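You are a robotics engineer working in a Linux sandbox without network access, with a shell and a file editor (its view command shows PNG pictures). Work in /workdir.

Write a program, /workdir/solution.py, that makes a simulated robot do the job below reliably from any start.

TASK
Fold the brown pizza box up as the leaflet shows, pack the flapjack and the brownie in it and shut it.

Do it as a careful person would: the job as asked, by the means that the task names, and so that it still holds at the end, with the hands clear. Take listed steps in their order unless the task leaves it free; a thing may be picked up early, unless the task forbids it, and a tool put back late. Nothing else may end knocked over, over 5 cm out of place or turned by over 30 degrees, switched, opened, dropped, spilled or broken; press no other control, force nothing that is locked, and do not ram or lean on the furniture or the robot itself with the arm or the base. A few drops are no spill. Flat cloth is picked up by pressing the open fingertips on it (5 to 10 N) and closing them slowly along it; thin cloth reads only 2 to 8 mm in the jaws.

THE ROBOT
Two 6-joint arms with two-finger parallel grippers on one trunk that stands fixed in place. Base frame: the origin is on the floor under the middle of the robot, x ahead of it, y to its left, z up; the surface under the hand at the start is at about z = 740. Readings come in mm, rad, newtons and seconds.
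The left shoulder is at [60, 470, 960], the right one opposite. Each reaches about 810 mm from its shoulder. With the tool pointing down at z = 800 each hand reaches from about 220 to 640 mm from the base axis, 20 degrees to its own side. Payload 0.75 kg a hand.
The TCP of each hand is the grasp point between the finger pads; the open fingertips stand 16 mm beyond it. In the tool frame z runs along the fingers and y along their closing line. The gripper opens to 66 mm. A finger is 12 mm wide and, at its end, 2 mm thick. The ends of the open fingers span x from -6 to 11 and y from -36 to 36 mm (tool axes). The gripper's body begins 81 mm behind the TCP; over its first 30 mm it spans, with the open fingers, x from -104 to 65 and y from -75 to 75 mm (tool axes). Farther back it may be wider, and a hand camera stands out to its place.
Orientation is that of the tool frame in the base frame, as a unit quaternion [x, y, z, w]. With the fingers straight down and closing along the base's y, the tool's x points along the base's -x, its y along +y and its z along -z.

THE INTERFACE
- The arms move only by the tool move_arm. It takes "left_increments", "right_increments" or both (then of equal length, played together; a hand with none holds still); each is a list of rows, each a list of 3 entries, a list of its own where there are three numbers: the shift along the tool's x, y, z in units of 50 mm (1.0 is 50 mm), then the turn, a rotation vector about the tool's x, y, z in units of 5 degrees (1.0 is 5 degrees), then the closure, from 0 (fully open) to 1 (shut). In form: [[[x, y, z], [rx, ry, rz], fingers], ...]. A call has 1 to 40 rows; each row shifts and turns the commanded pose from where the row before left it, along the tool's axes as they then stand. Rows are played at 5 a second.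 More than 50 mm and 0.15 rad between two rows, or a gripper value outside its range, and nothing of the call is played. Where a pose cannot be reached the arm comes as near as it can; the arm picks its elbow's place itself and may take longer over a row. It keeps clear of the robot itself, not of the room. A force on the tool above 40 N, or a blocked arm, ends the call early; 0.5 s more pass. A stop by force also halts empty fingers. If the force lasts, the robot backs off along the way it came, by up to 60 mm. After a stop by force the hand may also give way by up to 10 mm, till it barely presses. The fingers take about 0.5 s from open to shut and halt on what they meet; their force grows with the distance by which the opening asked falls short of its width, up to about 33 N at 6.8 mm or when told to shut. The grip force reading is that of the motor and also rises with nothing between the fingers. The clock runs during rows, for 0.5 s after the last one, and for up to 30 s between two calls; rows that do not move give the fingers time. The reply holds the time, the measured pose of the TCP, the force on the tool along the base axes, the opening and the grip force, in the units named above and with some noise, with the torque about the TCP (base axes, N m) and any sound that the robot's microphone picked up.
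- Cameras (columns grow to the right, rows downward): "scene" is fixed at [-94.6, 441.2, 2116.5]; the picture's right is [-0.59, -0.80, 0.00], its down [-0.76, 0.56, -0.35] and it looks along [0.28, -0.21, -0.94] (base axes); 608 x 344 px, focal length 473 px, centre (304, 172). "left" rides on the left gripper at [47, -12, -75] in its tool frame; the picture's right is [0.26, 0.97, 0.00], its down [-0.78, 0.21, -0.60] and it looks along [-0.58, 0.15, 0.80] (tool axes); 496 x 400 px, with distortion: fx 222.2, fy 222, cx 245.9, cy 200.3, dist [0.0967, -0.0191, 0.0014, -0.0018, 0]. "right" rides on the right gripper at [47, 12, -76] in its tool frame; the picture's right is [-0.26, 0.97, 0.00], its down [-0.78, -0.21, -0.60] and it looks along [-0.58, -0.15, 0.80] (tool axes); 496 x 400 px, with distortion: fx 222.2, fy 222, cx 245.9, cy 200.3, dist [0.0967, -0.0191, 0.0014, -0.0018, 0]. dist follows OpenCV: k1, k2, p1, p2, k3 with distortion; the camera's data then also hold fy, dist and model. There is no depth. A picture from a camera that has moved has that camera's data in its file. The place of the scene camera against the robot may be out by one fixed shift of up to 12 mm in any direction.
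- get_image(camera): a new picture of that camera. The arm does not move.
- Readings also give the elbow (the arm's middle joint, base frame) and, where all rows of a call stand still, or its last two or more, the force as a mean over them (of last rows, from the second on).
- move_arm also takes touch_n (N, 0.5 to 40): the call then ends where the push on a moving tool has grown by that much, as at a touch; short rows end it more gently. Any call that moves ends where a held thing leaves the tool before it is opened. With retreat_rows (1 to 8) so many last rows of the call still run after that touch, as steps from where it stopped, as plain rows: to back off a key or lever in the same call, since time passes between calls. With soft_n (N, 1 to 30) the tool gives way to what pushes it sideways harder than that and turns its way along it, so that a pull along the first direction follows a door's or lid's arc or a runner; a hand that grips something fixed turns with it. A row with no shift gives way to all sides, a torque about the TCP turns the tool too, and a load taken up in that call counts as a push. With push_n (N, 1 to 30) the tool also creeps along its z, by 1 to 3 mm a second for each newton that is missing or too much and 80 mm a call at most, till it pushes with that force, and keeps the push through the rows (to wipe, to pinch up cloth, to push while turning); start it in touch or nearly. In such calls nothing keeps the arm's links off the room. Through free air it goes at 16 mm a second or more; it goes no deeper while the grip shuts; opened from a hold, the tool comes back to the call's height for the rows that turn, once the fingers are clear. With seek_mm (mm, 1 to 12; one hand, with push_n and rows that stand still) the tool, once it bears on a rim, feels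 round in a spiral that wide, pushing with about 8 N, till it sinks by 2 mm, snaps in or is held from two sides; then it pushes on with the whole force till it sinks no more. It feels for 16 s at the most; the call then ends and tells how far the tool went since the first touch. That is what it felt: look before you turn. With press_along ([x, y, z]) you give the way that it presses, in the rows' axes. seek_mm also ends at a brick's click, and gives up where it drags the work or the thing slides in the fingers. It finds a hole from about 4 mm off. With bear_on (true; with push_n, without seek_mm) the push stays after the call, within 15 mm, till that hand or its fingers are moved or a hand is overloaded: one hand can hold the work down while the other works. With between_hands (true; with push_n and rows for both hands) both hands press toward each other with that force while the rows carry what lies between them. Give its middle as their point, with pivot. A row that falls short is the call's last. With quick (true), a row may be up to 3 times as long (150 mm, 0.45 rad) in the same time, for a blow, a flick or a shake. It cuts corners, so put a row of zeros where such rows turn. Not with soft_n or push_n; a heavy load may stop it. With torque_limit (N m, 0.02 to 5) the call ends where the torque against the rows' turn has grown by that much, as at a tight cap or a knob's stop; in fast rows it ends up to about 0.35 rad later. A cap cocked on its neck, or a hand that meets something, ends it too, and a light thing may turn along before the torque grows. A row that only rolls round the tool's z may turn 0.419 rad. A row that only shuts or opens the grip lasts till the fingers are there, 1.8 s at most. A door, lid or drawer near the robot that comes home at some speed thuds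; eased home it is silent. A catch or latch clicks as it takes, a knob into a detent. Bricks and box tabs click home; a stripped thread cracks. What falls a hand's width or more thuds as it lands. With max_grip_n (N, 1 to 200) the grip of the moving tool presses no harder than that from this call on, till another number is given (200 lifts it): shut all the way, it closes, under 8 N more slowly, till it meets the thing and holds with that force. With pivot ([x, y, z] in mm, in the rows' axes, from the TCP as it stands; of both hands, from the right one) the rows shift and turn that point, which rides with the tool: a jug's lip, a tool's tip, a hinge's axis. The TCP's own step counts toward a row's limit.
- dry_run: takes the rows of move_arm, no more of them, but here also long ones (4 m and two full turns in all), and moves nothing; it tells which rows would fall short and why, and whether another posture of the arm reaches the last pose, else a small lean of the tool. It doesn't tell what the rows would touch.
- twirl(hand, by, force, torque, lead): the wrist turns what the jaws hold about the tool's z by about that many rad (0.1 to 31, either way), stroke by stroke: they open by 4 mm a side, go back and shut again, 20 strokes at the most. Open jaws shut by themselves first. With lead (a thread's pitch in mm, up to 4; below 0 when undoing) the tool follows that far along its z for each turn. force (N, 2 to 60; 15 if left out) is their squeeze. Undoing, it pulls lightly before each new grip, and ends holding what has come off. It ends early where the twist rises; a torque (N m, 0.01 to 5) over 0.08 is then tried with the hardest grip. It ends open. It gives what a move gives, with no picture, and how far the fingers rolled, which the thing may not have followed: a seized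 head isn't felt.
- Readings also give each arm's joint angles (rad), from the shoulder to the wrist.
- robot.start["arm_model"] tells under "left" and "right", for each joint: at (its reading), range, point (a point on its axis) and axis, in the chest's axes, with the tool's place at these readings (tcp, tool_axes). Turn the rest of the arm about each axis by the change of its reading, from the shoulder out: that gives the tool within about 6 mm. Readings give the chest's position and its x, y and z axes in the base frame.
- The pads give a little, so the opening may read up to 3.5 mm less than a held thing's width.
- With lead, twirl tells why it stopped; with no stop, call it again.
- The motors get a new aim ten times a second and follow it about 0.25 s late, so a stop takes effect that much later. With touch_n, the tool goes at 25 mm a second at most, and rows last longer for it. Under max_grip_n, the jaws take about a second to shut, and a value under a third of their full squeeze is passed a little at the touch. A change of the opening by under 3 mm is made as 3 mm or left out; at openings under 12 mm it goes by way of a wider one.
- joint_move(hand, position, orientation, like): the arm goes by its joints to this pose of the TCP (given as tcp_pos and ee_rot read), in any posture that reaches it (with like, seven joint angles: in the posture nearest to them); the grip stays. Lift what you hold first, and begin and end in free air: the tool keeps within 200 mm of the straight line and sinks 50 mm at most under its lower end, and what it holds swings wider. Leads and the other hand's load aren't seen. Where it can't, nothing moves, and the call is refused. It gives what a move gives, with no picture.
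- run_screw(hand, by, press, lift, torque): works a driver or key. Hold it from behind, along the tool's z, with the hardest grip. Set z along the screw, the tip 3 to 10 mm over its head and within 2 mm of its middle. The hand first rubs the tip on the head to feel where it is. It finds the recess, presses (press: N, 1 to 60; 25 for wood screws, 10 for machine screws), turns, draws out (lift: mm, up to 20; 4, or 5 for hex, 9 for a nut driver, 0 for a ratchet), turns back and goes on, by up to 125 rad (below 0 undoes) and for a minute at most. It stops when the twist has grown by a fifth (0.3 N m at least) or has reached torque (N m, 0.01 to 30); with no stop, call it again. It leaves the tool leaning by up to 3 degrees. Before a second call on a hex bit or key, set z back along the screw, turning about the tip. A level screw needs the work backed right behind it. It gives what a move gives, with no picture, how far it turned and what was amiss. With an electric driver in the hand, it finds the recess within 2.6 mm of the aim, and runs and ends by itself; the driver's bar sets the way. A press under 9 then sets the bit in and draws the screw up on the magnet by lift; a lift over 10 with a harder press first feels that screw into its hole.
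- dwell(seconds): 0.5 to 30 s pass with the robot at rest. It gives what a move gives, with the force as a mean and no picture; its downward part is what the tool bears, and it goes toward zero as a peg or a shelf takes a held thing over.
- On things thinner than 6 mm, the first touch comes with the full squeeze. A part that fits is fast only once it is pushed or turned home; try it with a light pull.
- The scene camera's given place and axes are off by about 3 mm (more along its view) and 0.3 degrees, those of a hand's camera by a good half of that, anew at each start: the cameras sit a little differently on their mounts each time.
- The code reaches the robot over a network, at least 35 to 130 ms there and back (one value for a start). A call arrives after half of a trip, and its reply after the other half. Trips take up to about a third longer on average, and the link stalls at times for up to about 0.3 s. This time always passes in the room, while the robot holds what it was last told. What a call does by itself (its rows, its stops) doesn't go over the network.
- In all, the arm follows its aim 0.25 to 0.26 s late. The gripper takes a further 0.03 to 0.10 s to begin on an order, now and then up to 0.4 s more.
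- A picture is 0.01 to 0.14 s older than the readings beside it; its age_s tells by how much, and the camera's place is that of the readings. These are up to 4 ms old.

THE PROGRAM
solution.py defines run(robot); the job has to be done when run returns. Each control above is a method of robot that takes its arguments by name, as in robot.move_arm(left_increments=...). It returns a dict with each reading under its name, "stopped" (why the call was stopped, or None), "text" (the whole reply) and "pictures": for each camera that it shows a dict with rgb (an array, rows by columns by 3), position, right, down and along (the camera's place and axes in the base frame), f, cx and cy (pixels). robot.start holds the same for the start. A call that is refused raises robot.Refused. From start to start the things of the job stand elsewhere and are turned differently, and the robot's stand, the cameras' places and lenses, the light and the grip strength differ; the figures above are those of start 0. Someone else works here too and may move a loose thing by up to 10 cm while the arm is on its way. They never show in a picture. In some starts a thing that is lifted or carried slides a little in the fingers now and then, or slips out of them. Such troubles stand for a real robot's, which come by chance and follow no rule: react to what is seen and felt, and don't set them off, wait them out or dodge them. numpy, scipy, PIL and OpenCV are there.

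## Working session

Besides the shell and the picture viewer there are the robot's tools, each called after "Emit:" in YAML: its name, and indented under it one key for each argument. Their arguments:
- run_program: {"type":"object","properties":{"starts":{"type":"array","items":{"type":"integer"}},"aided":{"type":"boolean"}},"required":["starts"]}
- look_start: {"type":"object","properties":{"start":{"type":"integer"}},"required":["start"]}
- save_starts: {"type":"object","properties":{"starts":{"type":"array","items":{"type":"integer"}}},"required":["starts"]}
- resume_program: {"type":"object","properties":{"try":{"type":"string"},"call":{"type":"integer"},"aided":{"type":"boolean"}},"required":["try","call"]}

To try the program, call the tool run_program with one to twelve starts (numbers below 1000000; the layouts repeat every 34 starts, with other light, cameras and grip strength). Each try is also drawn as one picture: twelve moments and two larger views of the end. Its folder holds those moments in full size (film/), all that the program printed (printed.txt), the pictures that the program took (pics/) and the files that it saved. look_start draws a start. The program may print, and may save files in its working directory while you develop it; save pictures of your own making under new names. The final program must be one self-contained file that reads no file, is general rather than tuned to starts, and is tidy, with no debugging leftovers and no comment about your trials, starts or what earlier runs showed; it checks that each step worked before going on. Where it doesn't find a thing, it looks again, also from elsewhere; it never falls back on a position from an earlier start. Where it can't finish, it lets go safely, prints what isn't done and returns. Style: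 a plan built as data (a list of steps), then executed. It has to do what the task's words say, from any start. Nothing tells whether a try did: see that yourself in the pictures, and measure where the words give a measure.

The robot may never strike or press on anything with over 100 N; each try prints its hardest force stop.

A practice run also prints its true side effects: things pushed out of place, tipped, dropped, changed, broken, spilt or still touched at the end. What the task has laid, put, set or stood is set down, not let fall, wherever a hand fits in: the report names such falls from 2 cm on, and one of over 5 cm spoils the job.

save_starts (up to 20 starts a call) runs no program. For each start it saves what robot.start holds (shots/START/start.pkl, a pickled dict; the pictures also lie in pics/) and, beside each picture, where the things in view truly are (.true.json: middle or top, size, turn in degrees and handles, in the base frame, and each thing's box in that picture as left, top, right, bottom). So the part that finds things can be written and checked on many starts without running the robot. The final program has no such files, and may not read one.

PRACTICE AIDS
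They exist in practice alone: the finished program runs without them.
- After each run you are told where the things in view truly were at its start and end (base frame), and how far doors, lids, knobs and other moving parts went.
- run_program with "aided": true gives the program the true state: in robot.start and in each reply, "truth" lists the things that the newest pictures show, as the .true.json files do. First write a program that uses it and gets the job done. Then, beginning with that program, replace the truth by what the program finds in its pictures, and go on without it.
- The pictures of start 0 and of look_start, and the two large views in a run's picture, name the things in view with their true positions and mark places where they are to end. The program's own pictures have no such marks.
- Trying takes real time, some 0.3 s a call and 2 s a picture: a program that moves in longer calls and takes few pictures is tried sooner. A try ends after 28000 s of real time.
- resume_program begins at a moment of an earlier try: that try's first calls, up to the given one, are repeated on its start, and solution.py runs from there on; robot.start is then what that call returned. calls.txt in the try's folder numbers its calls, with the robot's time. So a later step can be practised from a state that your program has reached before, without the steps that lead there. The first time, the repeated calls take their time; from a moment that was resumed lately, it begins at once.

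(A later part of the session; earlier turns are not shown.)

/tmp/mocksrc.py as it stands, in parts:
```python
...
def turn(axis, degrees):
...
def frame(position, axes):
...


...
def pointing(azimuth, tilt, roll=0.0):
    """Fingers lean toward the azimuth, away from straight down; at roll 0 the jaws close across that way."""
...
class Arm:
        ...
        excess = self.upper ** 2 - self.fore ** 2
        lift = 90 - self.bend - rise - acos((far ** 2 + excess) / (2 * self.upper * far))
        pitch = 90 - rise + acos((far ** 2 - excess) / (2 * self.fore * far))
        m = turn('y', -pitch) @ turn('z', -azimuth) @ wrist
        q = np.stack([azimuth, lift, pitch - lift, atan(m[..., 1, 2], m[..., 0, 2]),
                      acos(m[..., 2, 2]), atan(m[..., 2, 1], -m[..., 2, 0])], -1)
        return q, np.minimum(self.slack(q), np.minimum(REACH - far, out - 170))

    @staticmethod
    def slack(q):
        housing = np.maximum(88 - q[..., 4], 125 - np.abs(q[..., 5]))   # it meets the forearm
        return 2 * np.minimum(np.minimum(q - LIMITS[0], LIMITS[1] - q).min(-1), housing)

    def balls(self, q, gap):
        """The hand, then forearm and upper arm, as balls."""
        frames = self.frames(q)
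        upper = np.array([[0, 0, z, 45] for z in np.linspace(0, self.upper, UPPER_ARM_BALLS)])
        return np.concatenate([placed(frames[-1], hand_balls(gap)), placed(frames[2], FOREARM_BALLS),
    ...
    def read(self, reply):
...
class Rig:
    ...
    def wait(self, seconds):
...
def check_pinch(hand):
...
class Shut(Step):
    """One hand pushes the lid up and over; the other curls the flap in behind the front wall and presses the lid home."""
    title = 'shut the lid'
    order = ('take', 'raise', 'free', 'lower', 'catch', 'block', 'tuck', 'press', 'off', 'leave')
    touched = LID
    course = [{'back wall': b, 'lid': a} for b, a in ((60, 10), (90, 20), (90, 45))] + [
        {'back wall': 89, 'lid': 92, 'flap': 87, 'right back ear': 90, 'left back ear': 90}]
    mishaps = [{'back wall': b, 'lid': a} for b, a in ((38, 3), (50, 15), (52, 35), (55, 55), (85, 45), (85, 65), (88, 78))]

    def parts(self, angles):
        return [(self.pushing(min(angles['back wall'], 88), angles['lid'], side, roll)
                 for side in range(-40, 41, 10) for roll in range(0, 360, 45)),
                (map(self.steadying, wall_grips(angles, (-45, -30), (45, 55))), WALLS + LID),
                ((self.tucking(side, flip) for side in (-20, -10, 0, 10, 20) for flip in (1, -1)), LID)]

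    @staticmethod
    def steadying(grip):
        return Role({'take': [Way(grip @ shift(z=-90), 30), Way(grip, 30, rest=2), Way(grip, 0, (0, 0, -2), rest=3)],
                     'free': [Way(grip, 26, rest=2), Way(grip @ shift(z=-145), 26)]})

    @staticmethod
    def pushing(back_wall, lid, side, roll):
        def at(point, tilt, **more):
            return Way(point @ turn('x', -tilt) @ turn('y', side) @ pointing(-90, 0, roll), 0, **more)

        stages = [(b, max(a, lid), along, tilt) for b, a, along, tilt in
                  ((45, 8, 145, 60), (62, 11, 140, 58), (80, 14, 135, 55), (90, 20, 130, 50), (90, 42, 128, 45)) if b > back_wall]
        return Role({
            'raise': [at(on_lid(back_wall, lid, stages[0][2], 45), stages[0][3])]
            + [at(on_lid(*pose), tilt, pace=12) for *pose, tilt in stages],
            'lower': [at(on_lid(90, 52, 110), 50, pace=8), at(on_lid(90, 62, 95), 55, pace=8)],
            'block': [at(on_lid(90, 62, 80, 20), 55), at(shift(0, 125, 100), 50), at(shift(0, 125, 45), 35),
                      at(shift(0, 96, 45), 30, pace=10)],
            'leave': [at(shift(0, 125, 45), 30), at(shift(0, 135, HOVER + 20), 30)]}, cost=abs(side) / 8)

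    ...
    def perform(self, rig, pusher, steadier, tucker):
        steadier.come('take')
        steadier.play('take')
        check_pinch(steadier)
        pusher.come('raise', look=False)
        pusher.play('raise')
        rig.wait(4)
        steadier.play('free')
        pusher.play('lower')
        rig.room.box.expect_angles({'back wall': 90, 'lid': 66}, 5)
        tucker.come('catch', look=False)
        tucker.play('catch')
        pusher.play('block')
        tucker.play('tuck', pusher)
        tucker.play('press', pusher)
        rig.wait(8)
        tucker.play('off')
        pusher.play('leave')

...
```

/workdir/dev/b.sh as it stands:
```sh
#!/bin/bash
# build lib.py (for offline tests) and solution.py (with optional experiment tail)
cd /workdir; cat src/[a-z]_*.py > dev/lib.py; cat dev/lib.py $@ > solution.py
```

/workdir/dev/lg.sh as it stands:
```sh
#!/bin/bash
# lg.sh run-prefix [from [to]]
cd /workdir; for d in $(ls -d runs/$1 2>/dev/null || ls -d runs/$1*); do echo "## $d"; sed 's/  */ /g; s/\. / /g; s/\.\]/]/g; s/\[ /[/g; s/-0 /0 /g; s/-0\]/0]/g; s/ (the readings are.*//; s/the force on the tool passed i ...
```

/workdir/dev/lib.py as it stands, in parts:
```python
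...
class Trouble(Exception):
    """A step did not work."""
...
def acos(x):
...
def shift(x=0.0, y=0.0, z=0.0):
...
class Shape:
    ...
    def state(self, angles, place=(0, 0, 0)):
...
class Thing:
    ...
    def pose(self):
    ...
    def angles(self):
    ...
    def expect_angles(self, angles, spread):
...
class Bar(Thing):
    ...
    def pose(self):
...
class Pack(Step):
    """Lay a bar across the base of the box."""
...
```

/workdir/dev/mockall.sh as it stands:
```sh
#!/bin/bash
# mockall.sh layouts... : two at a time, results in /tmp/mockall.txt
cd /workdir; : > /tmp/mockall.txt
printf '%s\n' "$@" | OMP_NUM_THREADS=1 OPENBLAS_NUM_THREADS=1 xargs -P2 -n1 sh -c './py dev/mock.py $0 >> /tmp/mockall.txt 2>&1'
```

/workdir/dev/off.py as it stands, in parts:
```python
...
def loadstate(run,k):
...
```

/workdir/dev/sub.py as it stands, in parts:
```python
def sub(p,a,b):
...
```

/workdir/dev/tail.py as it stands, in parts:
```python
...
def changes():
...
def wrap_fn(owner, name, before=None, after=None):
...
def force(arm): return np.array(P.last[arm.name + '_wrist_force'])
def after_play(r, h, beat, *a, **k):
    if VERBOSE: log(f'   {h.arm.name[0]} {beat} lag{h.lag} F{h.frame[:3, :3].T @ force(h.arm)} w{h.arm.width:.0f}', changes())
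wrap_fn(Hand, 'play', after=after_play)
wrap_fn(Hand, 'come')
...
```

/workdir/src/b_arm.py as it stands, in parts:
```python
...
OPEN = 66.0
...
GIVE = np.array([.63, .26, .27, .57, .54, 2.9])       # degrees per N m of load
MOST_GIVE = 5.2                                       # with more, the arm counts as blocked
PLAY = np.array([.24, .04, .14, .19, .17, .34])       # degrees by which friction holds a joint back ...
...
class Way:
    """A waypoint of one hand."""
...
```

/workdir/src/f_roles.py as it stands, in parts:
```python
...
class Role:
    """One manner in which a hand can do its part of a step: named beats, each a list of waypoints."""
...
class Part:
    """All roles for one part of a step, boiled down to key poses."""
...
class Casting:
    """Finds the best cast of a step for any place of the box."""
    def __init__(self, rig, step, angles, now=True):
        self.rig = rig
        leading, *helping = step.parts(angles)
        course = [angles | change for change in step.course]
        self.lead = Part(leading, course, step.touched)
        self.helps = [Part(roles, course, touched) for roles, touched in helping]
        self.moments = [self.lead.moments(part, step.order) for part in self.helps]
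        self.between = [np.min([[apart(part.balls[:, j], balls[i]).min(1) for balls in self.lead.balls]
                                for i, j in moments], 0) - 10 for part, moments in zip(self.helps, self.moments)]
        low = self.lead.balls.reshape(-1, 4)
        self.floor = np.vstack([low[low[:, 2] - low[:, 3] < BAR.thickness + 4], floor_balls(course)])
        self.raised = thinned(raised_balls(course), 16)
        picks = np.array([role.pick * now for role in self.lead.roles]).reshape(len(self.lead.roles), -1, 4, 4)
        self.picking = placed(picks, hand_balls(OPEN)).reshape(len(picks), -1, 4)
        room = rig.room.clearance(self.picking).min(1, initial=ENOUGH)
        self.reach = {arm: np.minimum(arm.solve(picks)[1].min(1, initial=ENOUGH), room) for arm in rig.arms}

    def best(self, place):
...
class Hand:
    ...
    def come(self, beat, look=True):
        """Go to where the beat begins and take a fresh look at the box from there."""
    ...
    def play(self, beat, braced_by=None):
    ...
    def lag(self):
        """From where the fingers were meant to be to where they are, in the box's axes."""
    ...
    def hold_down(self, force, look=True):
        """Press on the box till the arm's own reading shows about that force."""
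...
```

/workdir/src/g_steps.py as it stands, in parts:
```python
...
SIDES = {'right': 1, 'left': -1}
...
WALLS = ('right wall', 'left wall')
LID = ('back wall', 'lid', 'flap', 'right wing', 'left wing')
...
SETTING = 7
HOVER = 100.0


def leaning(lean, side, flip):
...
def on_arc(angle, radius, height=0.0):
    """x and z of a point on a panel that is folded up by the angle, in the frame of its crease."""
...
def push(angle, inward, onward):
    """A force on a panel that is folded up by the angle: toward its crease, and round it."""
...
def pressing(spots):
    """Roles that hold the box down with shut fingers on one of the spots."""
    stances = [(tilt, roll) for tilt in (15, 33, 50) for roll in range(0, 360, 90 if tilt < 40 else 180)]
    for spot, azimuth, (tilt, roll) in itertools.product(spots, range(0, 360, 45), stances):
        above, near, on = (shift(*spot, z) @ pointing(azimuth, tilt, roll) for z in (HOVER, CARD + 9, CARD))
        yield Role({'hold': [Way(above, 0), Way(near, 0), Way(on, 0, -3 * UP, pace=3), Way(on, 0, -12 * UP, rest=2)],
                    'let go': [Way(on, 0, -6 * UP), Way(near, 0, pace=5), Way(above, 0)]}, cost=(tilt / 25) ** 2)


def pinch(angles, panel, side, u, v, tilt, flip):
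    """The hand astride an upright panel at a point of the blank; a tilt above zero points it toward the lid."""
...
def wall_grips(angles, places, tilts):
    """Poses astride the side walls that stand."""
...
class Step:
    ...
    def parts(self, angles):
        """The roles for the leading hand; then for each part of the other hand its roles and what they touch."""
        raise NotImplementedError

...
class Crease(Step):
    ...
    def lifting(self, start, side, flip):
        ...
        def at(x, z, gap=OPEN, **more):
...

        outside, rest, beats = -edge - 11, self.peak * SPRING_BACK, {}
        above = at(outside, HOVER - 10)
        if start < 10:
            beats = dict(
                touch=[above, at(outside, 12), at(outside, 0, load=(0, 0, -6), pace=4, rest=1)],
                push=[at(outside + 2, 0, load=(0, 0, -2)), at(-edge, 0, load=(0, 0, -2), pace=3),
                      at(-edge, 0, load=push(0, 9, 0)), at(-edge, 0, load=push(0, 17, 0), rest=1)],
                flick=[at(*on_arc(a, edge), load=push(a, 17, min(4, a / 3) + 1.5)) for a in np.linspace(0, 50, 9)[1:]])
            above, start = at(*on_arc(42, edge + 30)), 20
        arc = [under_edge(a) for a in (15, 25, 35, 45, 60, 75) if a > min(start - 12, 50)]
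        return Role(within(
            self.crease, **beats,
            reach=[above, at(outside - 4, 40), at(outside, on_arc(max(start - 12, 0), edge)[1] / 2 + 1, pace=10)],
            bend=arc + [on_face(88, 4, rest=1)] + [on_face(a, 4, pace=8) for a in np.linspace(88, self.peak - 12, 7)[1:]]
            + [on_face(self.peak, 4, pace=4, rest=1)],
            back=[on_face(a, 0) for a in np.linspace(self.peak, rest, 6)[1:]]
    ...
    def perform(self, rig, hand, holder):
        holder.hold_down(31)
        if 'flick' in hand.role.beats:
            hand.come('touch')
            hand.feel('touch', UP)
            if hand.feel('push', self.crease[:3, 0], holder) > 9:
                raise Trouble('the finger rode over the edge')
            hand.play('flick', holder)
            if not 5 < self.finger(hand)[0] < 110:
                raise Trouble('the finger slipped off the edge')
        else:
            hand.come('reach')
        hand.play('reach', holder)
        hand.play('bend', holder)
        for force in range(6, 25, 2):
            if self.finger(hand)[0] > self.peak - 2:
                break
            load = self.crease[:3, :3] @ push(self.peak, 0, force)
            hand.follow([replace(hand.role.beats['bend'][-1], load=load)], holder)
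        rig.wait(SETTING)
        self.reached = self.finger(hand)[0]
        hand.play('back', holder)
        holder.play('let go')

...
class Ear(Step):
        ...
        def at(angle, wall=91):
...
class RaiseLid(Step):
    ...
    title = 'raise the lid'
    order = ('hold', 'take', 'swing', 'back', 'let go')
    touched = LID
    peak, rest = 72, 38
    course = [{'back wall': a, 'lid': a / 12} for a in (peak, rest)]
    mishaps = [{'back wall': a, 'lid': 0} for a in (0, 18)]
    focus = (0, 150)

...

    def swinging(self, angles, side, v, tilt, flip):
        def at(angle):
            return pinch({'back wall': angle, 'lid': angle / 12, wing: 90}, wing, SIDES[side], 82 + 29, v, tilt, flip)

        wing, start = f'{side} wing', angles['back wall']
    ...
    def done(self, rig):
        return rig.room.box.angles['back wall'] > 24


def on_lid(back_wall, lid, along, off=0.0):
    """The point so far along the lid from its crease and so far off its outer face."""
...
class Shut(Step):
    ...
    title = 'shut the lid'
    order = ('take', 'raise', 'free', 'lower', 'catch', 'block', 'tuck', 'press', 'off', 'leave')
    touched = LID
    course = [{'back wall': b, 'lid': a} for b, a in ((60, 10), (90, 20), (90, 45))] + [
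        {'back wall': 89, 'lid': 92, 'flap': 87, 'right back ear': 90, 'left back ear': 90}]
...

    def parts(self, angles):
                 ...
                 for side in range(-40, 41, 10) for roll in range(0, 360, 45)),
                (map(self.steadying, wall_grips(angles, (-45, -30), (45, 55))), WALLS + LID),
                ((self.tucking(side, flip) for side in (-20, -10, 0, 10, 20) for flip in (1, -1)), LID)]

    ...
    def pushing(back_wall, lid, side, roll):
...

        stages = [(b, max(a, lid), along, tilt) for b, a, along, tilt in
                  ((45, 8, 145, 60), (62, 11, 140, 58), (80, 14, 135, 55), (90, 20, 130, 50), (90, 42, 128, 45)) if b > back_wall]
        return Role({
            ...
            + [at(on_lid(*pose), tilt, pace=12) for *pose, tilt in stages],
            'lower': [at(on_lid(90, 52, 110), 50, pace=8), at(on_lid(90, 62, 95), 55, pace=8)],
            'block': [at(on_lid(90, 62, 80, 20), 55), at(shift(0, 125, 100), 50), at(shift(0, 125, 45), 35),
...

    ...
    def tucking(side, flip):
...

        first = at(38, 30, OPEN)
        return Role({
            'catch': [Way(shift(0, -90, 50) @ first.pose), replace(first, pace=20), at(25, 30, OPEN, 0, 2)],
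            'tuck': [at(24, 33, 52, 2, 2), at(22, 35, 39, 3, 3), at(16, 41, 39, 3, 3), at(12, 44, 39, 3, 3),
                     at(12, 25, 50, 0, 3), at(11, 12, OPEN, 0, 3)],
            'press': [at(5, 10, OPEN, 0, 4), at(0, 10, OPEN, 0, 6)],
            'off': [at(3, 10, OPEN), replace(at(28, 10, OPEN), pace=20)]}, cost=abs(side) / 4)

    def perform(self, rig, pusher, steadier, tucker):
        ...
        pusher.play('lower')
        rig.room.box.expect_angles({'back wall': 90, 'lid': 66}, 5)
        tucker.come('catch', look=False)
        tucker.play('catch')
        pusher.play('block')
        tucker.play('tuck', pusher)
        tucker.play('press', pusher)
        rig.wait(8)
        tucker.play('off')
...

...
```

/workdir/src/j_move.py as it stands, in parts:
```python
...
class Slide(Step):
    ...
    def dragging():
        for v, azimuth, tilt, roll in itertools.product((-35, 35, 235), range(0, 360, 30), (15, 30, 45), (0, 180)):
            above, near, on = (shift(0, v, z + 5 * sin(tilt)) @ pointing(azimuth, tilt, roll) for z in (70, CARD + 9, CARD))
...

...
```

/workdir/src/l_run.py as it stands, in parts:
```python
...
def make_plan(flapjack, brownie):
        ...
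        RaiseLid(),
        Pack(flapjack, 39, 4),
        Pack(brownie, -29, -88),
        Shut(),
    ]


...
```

Emit:
resume_program:
  try: "064_start3"
  call: 401
  aided: true

```text
start 3: the program ran to its end; ended at 1253 s after 25 calls; force stops 0; side effects: bake box back is still touched; bake box lid is still touched; bake box flap is still touched; picture: runs/068_start3/film.png
truly, at the start (base frame, mm): brown pizza box middle [421.0, 111.0, 741.0], turned 4.0 degrees; flapjack middle [328.0, -304.0, 748.0], turned 114.0 degrees; brown pizza box inside top [421.0, 113.0, 743.0], turned 4.0 degrees; brownie middle [611.0, -190.0, 748.0], turned -136.0 degrees; brown pizza box left side middle [306.0, 103.0, 741.0], turned to 0.0 degrees (shut 90.0, open 0.0); brown pizza box left front ear middle [315.0, -15.0, 741.0], turned to -0.0 degrees (shut 90.0, open 0.0); brown pizza box front wall middle [430.0, -9.0, 741.0], turned to -0.0 degrees (shut 90.0, open 0.0); brown pizza box left back ear middle [297.0, 220.0, 741.0], turned to 0.0 degrees (shut 90.0, open 0.0); brown pizza box wall top middle [432.0, -41.0, 741.0], turned to -0.0 degrees (shut 90.0, open 0.0); brown pizza box back wall middle [412.0, 231.0, 741.0], turned to -0.0 degrees (shut 90.0, open 0.0); brown pizza box inner wall middle [434.0, -72.0, 741.0], turned to -0.0 degrees (shut 90.0, open 0.0); brown pizza box right side middle [536.0, 120.0, 741.0], turned to -0.0 degrees (shut 90.0, open 0.0); brown pizza box right front ear middle [544.0, 2.0, 741.0], turned to -0.0 degrees (shut 90.0, open 0.0); brown pizza box right back ear middle [527.0, 237.0, 741.0], turned to 0.0 degrees (shut 90.0, open 0.0); brown pizza box left lid wing middle [299.0, 342.0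, 741.0], turned to 0.0 degrees (shut 90.0, open 0.0); brown pizza box lid middle [403.0, 346.0, 741.0], turned to 0.0 degrees (shut 90.0, open 0.0)
truly, at the end (base frame, mm): brown pizza box middle [397.0, 4.0, 743.0], turned -8.0 degrees; brown pizza box lid flap middle [386.0, -79.0, 844.0], turned to 59.8 degrees (shut 90.0, open 0.0); brown pizza box back wall middle [410.0, 97.0, 770.0], turned to 85.9 degrees (shut 90.0, open 0.0); brown pizza box lid middle [399.0, 19.0, 829.0], turned to 74.5 degrees (shut 90.0, open 0.0); brown pizza box left lid wing middle [316.0, 19.0, 809.0], turned to 90.1 degrees (shut 90.0, open 0.0); brown pizza box left side middle [312.0, 16.0, 772.0], turned to 90.6 degrees (shut 90.0, open 0.0); leaflet middle [725.0, 161.0, 873.0], turned -86.0 degrees
truly, parts that move: brown pizza box left side turns from 90 (shut) to 0 (open) degrees: 0 at the start, 0 to 154.1 on the way, 90.6 at the end; brown pizza box left front ear turns from 90 (shut) to 0 (open) degrees: -0 at the start, -56 to 151.9 on the way, 89.6 at the end; brown pizza box front wall turns from 90 (shut) to 0 (open) degrees: -0 at the start, -1.6 to 90.6 on the way, 89.6 at the end; brown pizza box left back ear turns from 90 (shut) to 0 (open) degrees: 0 at the start, -55.9 to 149.4 on the way, 89.4 at the end; brown pizza box wall top turns from 90 (shut) to 0 (open) degrees: -0 at the start, -0 to 98.4 on the way, 82 at the end; brown pizza box back wall turns from 90 (shut) to 0 (open) degrees: -0 at the start, -1.1 to 90.4 on the way, 85.9 at the end; brown pizza box inner wall turns from 90 (shut) to 0 (open) degrees: -0 at the start, -0 to 98.5 on the way, 97.2 at the end; brown pizza box right side turns from 90 (shut) to 0 (open) degrees: -0 at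 the start, -0 to 159.6 on the way, 91.3 at the end
```

```bash
cd /workdir; W=220 dev/lg.sh 068; ls runs/068*/pics | tail -12
```

```text
## runs/068_start3
[401 1190s] == 14 shut the lid
[401 1190s] cast left spare 8 at [398 0 -6]
[404 1210s] RS=91.3 LS=90.8 rb=88.5 lb=86.0 BW=25.0 LID=-1.7 FL=64.3 rw=93.2
[406 1223s] RS=91.3 LS=90.8 rb=90.0 lb=86.0 BW=90.4 LID=40.3 FL=64.3 rw=93.2 lw=90.1
[408 1230s] RS=91.3 LS=90.6 rb=90.0 lb=86.0 BW=90.4 LID=40.8 FL=64.3 rw=93.1 lw=90.1
[409 1232s] RS=91.3 LS=90.6 rb=90.0 lb=90.0 BW=90.4 LID=62.0 FL=64.3 rw=93.1 lw=90.1
[411 1238s] r catch0 lag[0 0 1] F[0 0 0] w66 RS=91.3 LS=90.6 rb=90.0 lb=90.0 BW=90.4 LID=62.5 FL=64.3 rw=93.1 lw=90.1 
[412 1239s] r catch1 lag[1 -3 0] F[-2 -3 0] w66 RS=91.3 LS=90.6 rb=89.8 lb=90.0 BW=90.2 LID=62.8 FL=77.9 rw=93.1 lw=90.1 
[413 1241s] r catch2 lag[-3 -1 -3] F[1 1 1] w66 RS=91.3 LS=90.6 rb=90.0 lb=90.0 BW=90.4 LID=66.5 FL=65.4 rw=93.1 lw=90.1 
[414 1242s] l block0 lag[-1 0 -1] F[2 -2 -2] w0 RS=91.3 LS=90.6 rb=90.0 lb=90.0 BW=90.4 LID=66.6 FL=65.1 rw=93.1 lw=90.1 
[415 1244s] l block1 lag[-1 0 -1] F[2 -1 -1] w0 RS=91.3 LS=90.6 rb=90.0 lb=90.0 BW=90.4 LID=66.8 FL=65.1 rw=93.1 lw=90.1 
[416 1245s] l block2 lag[0 0 0] F[-2 1 0] w0 RS=91.3 LS=90.6 rb=90.0 lb=90.0 BW=90.4 LID=66.9 FL=65.1 rw=93.1 lw=90.1 
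[417 1246s] l block3 lag[2 3 -1] F[-2 2 1] w0 RS=91.3 LS=90.6 rb=90.0 lb=90.0 BW=90.4 LID=67.0 FL=65.1 rw=93.1 lw=90.1 
[418 1247s] r tuck0 lag[-2 3 1] F[0 -3 8] w61 RS=91.3 LS=90.6 rb=89.5 lb=89.4 BW=85.7 LID=68.7 FL=75.1 rw=93.1 lw=90.1 (array([2., 6., -2]), array([-2., 7., 1]))
[419 1249s] r tuck1 lag[-2 2 5] F[-2 -8 12] w60 RS=91.3 LS=90.6 rb=89.4 lb=89.4 BW=85.0 LID=68.4 FL=79.1 rw=93.1 lw=90.1 (array([3., 7., -2]), array([-4., 9., 3]))
[420 1250s] r tuck2 lag[-1 2 7] F[-1 -6 10] w59 RS=91.3 LS=90.6 rb=89.5 lb=89.4 BW=85.7 LID=72.6 FL=81.0 rw=92.6 lw=90.1 (array([3., 6., -2]), array([-3., 6., 2]))
[421 1251s] r tuck3 lag[-1 2 8] F[-3 -8 11] w60 RS=91.3 LS=90.6 rb=89.5 lb=89.4 BW=86.1 LID=75.7 FL=80.1 rw=92.2 lw=90.1 (array([3., 6., -2]), array([-2., 6., 1]))
[422 1252s] r tuck4 lag[0 7 17] F[-7 -12 16] w66 RS=91.3 LS=90.6 rb=89.5 lb=89.4 BW=86.0 LID=74.6 FL=59.8 rw=92.0 lw=90.1 (array([5., 8., -2]), array([-3., 7., 3]))
FAILED Traceback (most recent call last):
 File "solution.py", line 2467, in run
 carry_out(rig, stations, plan); plan.pop(0)
 ~~~~~~~~~^^^^^^^^^^^^^^^^^^^^^
 File "solution.py", line 2331, in carry_out
 step.perform(rig, Hand(rig, cast.arm, lead), *(Hand(rig, rig.other(cast.arm), role) for role in helps))
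 ~~~~~~~~~~~~^^^^^^^^^^^^^^^^^^^^^^^^^^^^^^^^^^^^^^^^^^^^^^^^^^^^^^^^^^^^^^^^^^^^^^^^^^^^^^^^^^^^^^^^^^^
 File "solution.py", line 2411, in g
 try: r = f(*a, **k)
 ~^^^^^^^^^
 File "solution.py", line 1691, in perform
 tucker.play('tuck', pusher)
 ~~~~~~~~~~~^^^^^^^^^^^^^^^^
 File "solution.py", line 2485, in fine
 raise SystemError
SystemError

[426 1252s] end lb=89 BW=86 LID=74 FL=60 y=4 fy=39 bx=397 by=-25 bz=754
454_right.json
454_right.png
475_scene.json
475_scene.png
476_left.json
476_left.png
477_right.json
477_right.png
478_scene.json
478_scene.png
```

```bash
cd /workdir; cat > /tmp/t.py <<'E'
import cv2,numpy as np
d='/workdir/runs/068_start3/pics/'
s=cv2.imread(d+'475_scene.png');l=cv2.imread(d+'476_left.png');r=cv2.imread(d+'477_right.png')
s=cv2.resize(s[90:230,260:440],None,fx=2.85,fy=2.85,interpolation=cv2.INTER_CUBIC)[:400]
s=cv2.copyMakeBorder(s,0,400-s.shape[0],0,0,cv2.BORDER_CONSTANT)
cv2.imwrite('/tmp/m.png',np.hstack([s,l,r]))
E
python3 /tmp/t.py
```

```text
(no output)
```

View /tmp/m.png

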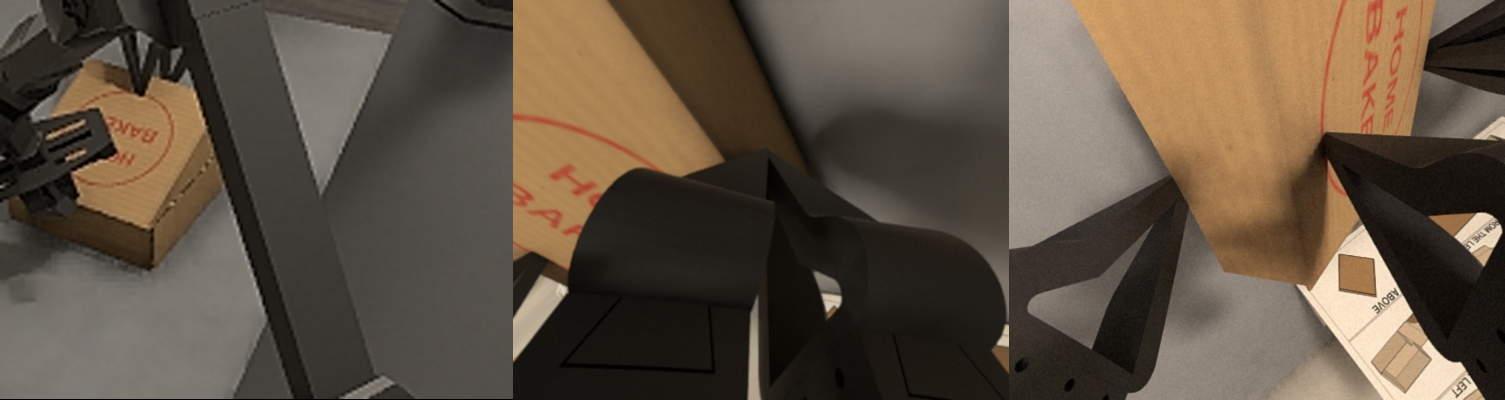

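```bash
cd /workdir; cat > /tmp/e.py <<'E'
from sub import sub
sub('b_arm.py','MOST_GIVE = 5.2 ','MOST_GIVE = 5.6 ')
sub('g_steps.py','''    stances = [(tilt, roll) for tilt in (15, 33, 50) for roll in range(0, 360, 90 if tilt < 40 else 180)]
    for spot, azimuth, (tilt, roll) in itertools.product(spots, range(0, 360, 45), stances):
''','''    for spot, azimuth, tilt, roll in itertools.product(spots, range(0, 360, 45), TILTS, range(0, 360, 90)):
''')
sub('g_steps.py','''HOVER = 100.0
''','''HOVER = 100.0
TILTS = (15, 28, 40)                   # of fingers that press on card; leaning farther, they slide
''')
sub('j_move.py','range(0, 360, 30), (15, 30, 45), (0, 180))','range(0, 360, 30), TILTS, (0, 180))')
sub('g_steps.py','holder.hold_down(31)','holder.hold_down(27)')
sub('g_steps.py','''                flick=[at(*on_arc(a, edge), load=push(a, 17, min(4, a / 3) + 1.5)) for a in np.linspace(0, 50, 9)[1:]])''',
'''                flick=[at(*on_arc(a, edge), load=push(a, 17, min(5.5, a / 1.8))) for a in np.linspace(0, 50, 9)])''')
sub('g_steps.py','peak, rest = 72, 38','peak, rest = 72, 28')
sub('g_steps.py',"course = [{'back wall': a, 'lid': a / 12} for a in (peak, rest)]\n    mishaps = [{'back wall': a, 'lid': 0} for a in (0, 18)]",
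 "course = [{'back wall': peak, 'lid': 6}, {'back wall': rest, 'lid': 0}]\n    mishaps = [{'back wall': 0, 'lid': 0}]")
sub('g_steps.py',"""            return pinch({'back wall': angle, 'lid': angle / 12, wing: 90}, wing, SIDES[side], 82 + 29, v, tilt, flip)
""","""            return pinch(angles | {'back wall': angle, 'lid': angle / 12}, wing, SIDES[side], 82 + 29, v, tilt, flip)
""")
sub('g_steps.py',"return rig.room.box.angles['back wall'] > 24","return rig.room.box.angles['back wall'] > 17")
sub('l_run.py','Pack(flapjack, 39, 4),\n        Pack(brownie, -29, -88),','Pack(flapjack, 36, 2),\n        Pack(brownie, -31, -88),')
# shut
sub('g_steps.py',"for b, a in ((60, 10), (90, 20), (90, 45))] + [","for b, a in ((60, 10), (90, 24), (90, 45))] + [")
sub('g_steps.py',"(map(self.steadying, wall_grips(angles, (-45, -30), (45, 55))), WALLS + LID),","(map(self.steadying, wall_grips(angles, (-35, -27, -20), (30, 38, 46, 54))), WALLS, 2),")
sub('f_roles.py',"self.helps = [Part(roles, course, touched) for roles, touched in helping]","self.helps = [Part(roles, course[:min(stages, default=None)], touched) for roles, touched, *stages in helping]")
sub('g_steps.py','''        """The roles for the leading hand; then for each part of the other hand its roles and what they touch."""''',
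'''        """The roles for the leading hand; then for each part of the other hand its roles, what they touch,
        and through how many stages of the course they stay, if not through all."""''')
sub('g_steps.py',"""((45, 8, 145, 60), (62, 11, 140, 58), (80, 14, 135, 55), (90, 20, 130, 50), (90, 42, 128, 45)) if b > back_wall]""",
"""((45, 8, 145, 60), (62, 11, 142, 58), (80, 14, 139, 55), (90, 23, 136, 50)) if b > back_wall]""")
sub('g_steps.py',"""            'lower': [at(on_lid(90, 52, 110), 50, pace=8), at(on_lid(90, 62, 95), 55, pace=8)],""",
"""            'lower': [at(on_lid(90, max(a, min(lid, 62)), along), tilt, pace=8)
                      for a, along, tilt in ((36, 122, 47), (50, 108, 50), (62, 95, 55))],""")
sub('g_steps.py',"""        first = at(38, 30, OPEN)
        return Role({
            'catch': [Way(shift(0, -90, 50) @ first.pose), replace(first, pace=20), at(25, 30, OPEN, 0, 2)],
            'tuck': [at(24, 33, 52, 2, 2), at(22, 35, 39, 3, 3), at(16, 41, 39, 3, 3), at(12, 44, 39, 3, 3),
                     at(12, 25, 50, 0, 3), at(11, 12, OPEN, 0, 3)],
            'press': [at(5, 10, OPEN, 0, 4), at(0, 10, OPEN, 0, 6)],
""","""        first = at(25, 18, 53, 0, 2)
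        return Role({
            'catch': [Way(shift(0, -60, 75) @ first.pose, 53), Way(shift(0, -6, 22) @ first.pose, 53), first],
            'curl': [at(24, 27, 46, 2, 2), replace(at(22, 35, 39, 3, 3), rest=1)],
            'tuck': [at(16, 41, 39, 3, 3), at(12, 44, 39, 3, 3), at(12, 25, 50, 0, 3), at(11, 12, OPEN, 0, 3)],
            'press': [at(5, 10, OPEN, 0, 4), at(0, 10, OPEN, 0, 6)],
""")
sub('g_steps.py',"'catch', 'block', 'tuck', 'press', 'off', 'leave')","'catch', 'block', 'curl', 'tuck', 'press', 'off', 'leave')")
sub('g_steps.py',"""        tucker.come('catch', look=False)
        tucker.play('catch')
        pusher.play('block')
        tucker.play('tuck', pusher)
        tucker.play('press', pusher)
""","""        tucker.come('catch')
        pusher.frame = tucker.frame
        tucker.play('catch')
        pusher.play('block')
        for beat in ('curl', 'tuck', 'press'):
            tucker.play(beat, pusher)
            if tucker.lag[2] > 12 or tucker.arm.width > tucker.arm.gap + 8:
                raise Trouble('the flap did not go in')
""")
sub('g_steps.py',"rig.room.box.expect_angles({'back wall': 90, 'lid': 66}, 5)","rig.room.box.expect_angles({'back wall': 90, 'lid': 62}, 5)")
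E
./py /tmp/e.py; grep -n "def pinch" -A4 src/g_steps.py | head; dev/b.sh; cat > /tmp/t.py <<'E'
from off import *
for run in ('064_start12','064_start3','064_start24'):
  rig,plan=loadstate(run,14);step=plan[0];angles=rig.room.box.angles
  t=time.time();c=Casting(rig,step,angles);b=c.best(rig.room.box.state[:3])
  print(run,[len(p.roles) for p in [c.lead]+c.helps],b.spare,time.time()-t,[(np.round(r.beats['take'][-1].pose[:2,3]),round(acos(-r.beats['take'][-1].pose[2,2])),r.beats['take'][-1].pose[2,0]>0) for r in b.roles[1:2]])
  print(c.helps[0].room)
E
./py /tmp/t.py
```

```text
48:def pinch(angles, panel, side, u, v, tilt, flip):
49-    """The hand astride an upright panel at a point of the blank; a tilt above zero points it toward the lid."""
50-    part = shift(z=-TABLE) @ BOX.parts(BOX.state(angles))[BOX.names.index(panel)]
51-    return part @ shift(side * u, v, CARD / 2) @ turn('z', 90 + side * (90 - tilt)) @ turn('y', 90) @ turn('z', 90 * flip)
52-
064_start12 [53, 32, 10] 23.75 0.28220248222351074 [(array([ 87., -35.]), 30, np.True_)]
[25.  15.4 23.8  4.5 12.6 25.  25.  15.2 11.9 23.   0.2 25.  25.   4.2 12.9 25.  25.  15.3  4.4 23.7 12.5 25.  25.  11.8 14.6  0.2 22.9 25.  25.  12.8  3.5 25. ]
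064_start3 [53, 29, 10] 22.5 0.2628591060638428 [(array([ 85., -20.]), 30, np.True_)]
[24.6 13.2 21.5  2.3 10.2 25.  23.1 10.1  9.6 20.5 25.  25.  10.5 23.1 25.  13.6  2.8 22.  10.7 25.  23.6 10.  12.8 21.  25.  25.  10.9  1.4 23.5]
064_start24 [59, 31, 10] 22.5 0.27491092681884766 [(array([ 86., -35.]), 30, np.True_)]
[25.  20.3 25.   9.8 17.1  1.3 25.  24.3 13.6  8.8 20.9 25.  25.   2.4 12.2 25.  25.  19.9  9.5 25.   1.1 16.7 25.  23.8  8.4 10.8 20.4 25.  25.  11.8 24.9]
```

```bash
cd /workdir; python3 - <<'E'
import re
s=open('src/g_steps.py').read()
a=s.index("    @staticmethod\n    def pushing(");b=s.index("            'block': [")
s=s[:a]+'''    def pushing(self, back_wall, lid, side, roll):
        def at(point, tilt, **more):
            return Way(point @ turn('x', -tilt) @ turn('y', side) @ pointing(-90, 0, roll), 0, **more)

        stages = [(b, max(a, min(lid, 62)), along, tilt) for b, a, along, tilt in self.stages if b > back_wall]
        ways = [at(on_lid(*pose), tilt, pace=10) for *pose, tilt in stages]
        steadied = sum(b + a <= self.steadied for b, a, *_ in stages)
        return Role({
            'raise': [at(on_lid(back_wall, lid, stages[0][2], 45), stages[0][3])] + ways[:steadied],
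            'lower': ways[steadied:],
'''+s[b:]
s=s.replace('''    mishaps = [{'back wall': b, 'lid': a} for b, a in ((38, 3), (50, 15), (52, 35), (55, 55), (85, 45), (85, 65), (88, 78))]
''','''    mishaps = [{'back wall': b, 'lid': a}
               for b, a in ((27, 0), (46, 12), (48, 35), (55, 55), (85, 45), (85, 65), (88, 78))]
    stages = ((45, 8, 145, 60), (62, 11, 142, 58), (80, 14, 139, 55), (90, 23, 136, 50), (90, 36, 122, 47),
              (90, 50, 108, 50), (90, 62, 95, 55))     # back wall, lid, where on the lid to push, tilt of the fingers
    steadied = 114                     # till the lid has swung so far, the other hand holds the box
''')
s=s.replace('''        steadier.come('take')
        steadier.play('take')
        check_pinch(steadier)
        pusher.come('raise', look=False)
        pusher.play('raise')
        rig.wait(4)
        steadier.play('free')
        pusher.play('lower')
''','''        steadying = len(pusher.role.beats['raise']) > 1
        if steadying:
            steadier.come('take')
            steadier.play('take')
            check_pinch(steadier)
        pusher.come('raise', look=not steadying)
        if steadying:
            pusher.play('raise')
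            rig.wait(4)
            steadier.play('free')
        pusher.play('lower')
''')
open('src/g_steps.py','w').write(s)
E
dev/b.sh; ./py /tmp/t.py | grep start; grep -n "def after_play" -A2 dev/tail.py; python3 - <<'E'
s=open('/workdir/dev/tail.py').read()
s=s.replace("""w{h.arm.width:.0f}', changes())
wrap_fn(Hand, 'play'""","""w{h.arm.width:.0f}', f'H{a[0].lag} {h.frame[:3, :3].T @ force(a[0].arm)}' if a and beat in ('flick', 'tuck', 'roll') else '', changes())
wrap_fn(Hand, 'play'""")
open('/workdir/dev/tail.py','w').write(s)
E
python3 dev/go.py 99 1; cp solution.py /tmp/mocksrc.py; time SRC=/tmp/mocksrc.py dev/mockall.sh 1 4 7 8 9 10 11 13 15 21; grep -v "^[a-z]" /tmp/mockall.txt
```

```text
064_start12 [53, 32, 10] 23.75 0.26375675201416016 [(array([ 87., -35.]), 30, np.True_)]
064_start3 [53, 29, 10] 22.5 0.25978517532348633 [(array([ 85., -20.]), 30, np.True_)]
064_start24 [59, 31, 10] 22.5 0.27895069122314453 [(array([ 86., -35.]), 30, np.True_)]
64:def after_play(r, h, beat, *a, **k):
65-    if VERBOSE: log(f'   {h.arm.name[0]} {beat} lag{h.lag} F{h.frame[:3, :3].T @ force(h.arm)} w{h.arm.width:.0f}', changes())
66-wrap_fn(Hand, 'play', after=after_play)
1 done cpu 86 robot 1066s calls 376 slide 6 park 1 nudge 1 TROUBLE 0
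4 done cpu 96 robot 1176s calls 422 slide 9 park 3 nudge 0 TROUBLE 0
7 done cpu 98 robot 1129s calls 407 slide 8 park 2 nudge 0 TROUBLE 0
8 done cpu 98 robot 1194s calls 422 slide 10 park 2 nudge 1 TROUBLE 0
10 done cpu 90 robot 1119s calls 392 slide 5 park 3 nudge 0 TROUBLE 0
9 FAIL cpu 102 robot 182s calls 88 slide 1 park 4 nudge 0 TROUBLE 4
     [75 165s]   TROUBLE in prepare: a bar is in the way 
13 done cpu 94 robot 1107s calls 384 slide 5 park 2 nudge 2 TROUBLE 0
11 done cpu 99 robot 1131s calls 398 slide 6 park 3 nudge 1 TROUBLE 0
21 done cpu 87 robot 1040s calls 370 slide 5 park 1 nudge 2 TROUBLE 0
15 done cpu 93 robot 1164s calls 410 slide 8 park 2 nudge 1 TROUBLE 0
real	7m56.363s
user	15m5.069s
sys	0m13.444s
```

```bash
cd /workdir; sed 's/  */ /g' /tmp/mock/9/log.txt | cut -c1-150 | head -40; cat dev/dbgpark.py
```

```text
[2 6s] survey [258. 273. 63.] [array([ 265., -37., -150.]), array([439., -45., -52.])] 
[2 6s] == 0 fold up the right wall
[2 6s] seek_bar [ 265. -37. -150.] 
[2 6s] seek_bar [439. -45. -52.] 
[7 16s] took w51 f0 
[12 22s] laid 
[13 26s] park at [ 320. 20. -120.] True 
[18 35s] took w51 f0 
[23 44s] laid 
[24 48s] park at [ 650. 320. -120.] True 
[29 57s] took w51 f0 
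[34 64s] laid 
[35 68s] park at [410. 20. -60.] True 
[40 78s] took w51 f0 
[45 87s] laid 
[46 90s] park at [ 500. -190. -120.] True 
[46 90s] cannot-park [ 500. -190. -120.] True 
[46 90s] cannot-park [ 500. -190. -120.] True 
[46 90s] cannot-park [ 500. -190. -120.] True 
[46 90s] slide [258. 273. 63.] -> [380. 150. 55.]
[50 103s] slid to [380. 150. 55.] 
[54 111s] inspect [378. 151. 54.] | 
[54 111s] cannot-park [ 500. -190. -120.] True 
[54 111s] cast left spare 13 at [378. 151. 54.]
[75 165s] inspect [378. 151. 54.] RS=89 rb=-30 rf=-30 | 
[75 165s] == 1 fold up the left wall
[75 165s] cannot-park [ 500. -190. -120.] True 
[75 165s] TROUBLE in prepare: a bar is in the way 
[78 169s] inspect [380. 154. 53.] RS=89 rb=-30 rf=-30 | 
[78 169s] cannot-park [ 500. -190. -120.] True 
[78 169s] TROUBLE in prepare: a bar is in the way 
[81 173s] inspect [381. 155. 53.] RS=89 rb=-30 rf=-30 | 
[81 173s] cannot-park [ 500. -190. -120.] True 
[81 173s] TROUBLE in prepare: a bar is in the way 
[84 177s] inspect [378. 149. 54.] RS=89 rb=-30 rf=-30 | 
[84 177s] cannot-park [ 500. -190. -120.] True 
[84 177s] TROUBLE in prepare: a bar is in the way 
[87 182s] inspect [378. 156. 55.] RS=89 rb=-30 rf=-30 | 
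FAILED Traceback (most recent call last):
 File "<string>", line 110, in run
from off import *
ims=[]
for spec in sys.argv[1:]:
    i,k=map(int,spec.split(':'))
    import os
    rig,plan=mockstate(i,k)
    for b in rig.room.bars: b.parking=PARKING
    st=Stations(rig);t=time.time();row=st.choose(plan,0);needs=st.needs(plan,row)
    print(i,'row',[tuple(map(int,p)) for n,p in enumerate(row) if n==0 or not np.allclose(p,row[n-1])],f'{time.time()-t:.0f}s')
    pts=[(apply(on_table(*p),f[:,:3]),(200,200,120)) for f,pl in needs for p in pl[::3]]
    pts+=[(apply(on_table(*p),f[:,:3]),(0,160,0)) for f,pl in needs[:2] for p in pl[::3]]
    for b in rig.room.bars:
        cl=[n for n,need in enumerate(needs) if in_the_way(b,*need)]
        print('  bar',b.state[:3],'clash',cl,'pick',[int(grip_spare(rig,a,b,b.pose).max()) for a in rig.arms],'ease',int(ease(rig,b.pose)))
        if cl:
            t=time.time();op=sorted(parking_options(rig,b,*parking_spots(rig,b,needs,cl[0])),key=lambda o:-o[0]);print('   options',len(op),f'{time.time()-t:.1f}s')
            for s,arm,grip,target in op[:8]:
                t=time.time();a,e=(arm.solve(shift(z=LIFT)@p@grip)[0] for p in (b.pose,target))
                r=rig.route(arm,a,e,0,b,grip) is not None
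                print(f'    {s:.0f}',arm.name,place_of(target),r,f'{time.time()-t:.1f}s')
                if r: break
            if op: pts.append((np.array([o[3][:3,3] for o in op]),(255,0,255)))
    ims.append(drawmap(rig,pts=pts,s=.45))
mont(ims,2)
```

```bash
cd /workdir; ./py dev/dbgpark.py 9:0 9:1
```

```text
9 row [(460, 90, 47), (500, -60, -24), (420, 0, 23), (460, -60, -24), (660, 150, 95), (320, 30, 7)] 47s
  bar [ 265.  -37. -150.] clash [2, 16, 17, 18, 19, 20] pick [19, 23] ease 23
   options 273 1.3s
    27 left [200. 770.  90.] False 5.4s
    27 left [200. 770.  60.] False 5.1s
    27 left [200. 770.  30.] False 5.1s
    27 left [200. 770.  60.] False 5.0s
    27 left [200. 770.  90.] False 5.5s
    27 left [200. 770.  60.] False 5.4s
    26 left [200. 800.  60.] False 5.0s
    26 left [200. 800.  60.] False 5.2s
  bar [439. -45. -52.] clash [0, 1, 2, 3, 4, 6, 7, 8, 9, 11, 13, 14, 16, 17, 18, 19, 20] pick [-40, 24] ease 24
   options 108 1.1s
    20 right [410.  20. -60.] True 0.0s
9 row [(480, -90, -2), (400, 0, 21), (380, -30, 5), (640, 120, 93), (320, 30, 5)] 42s
  bar [ 650.  320. -120.] clash [] pick [16, -381] ease 16
  bar [ 500. -190. -120.] clash [0, 1, 2, 4, 5, 6, 7] pick [-41, 25] ease 25
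   options 0 0.2s
```

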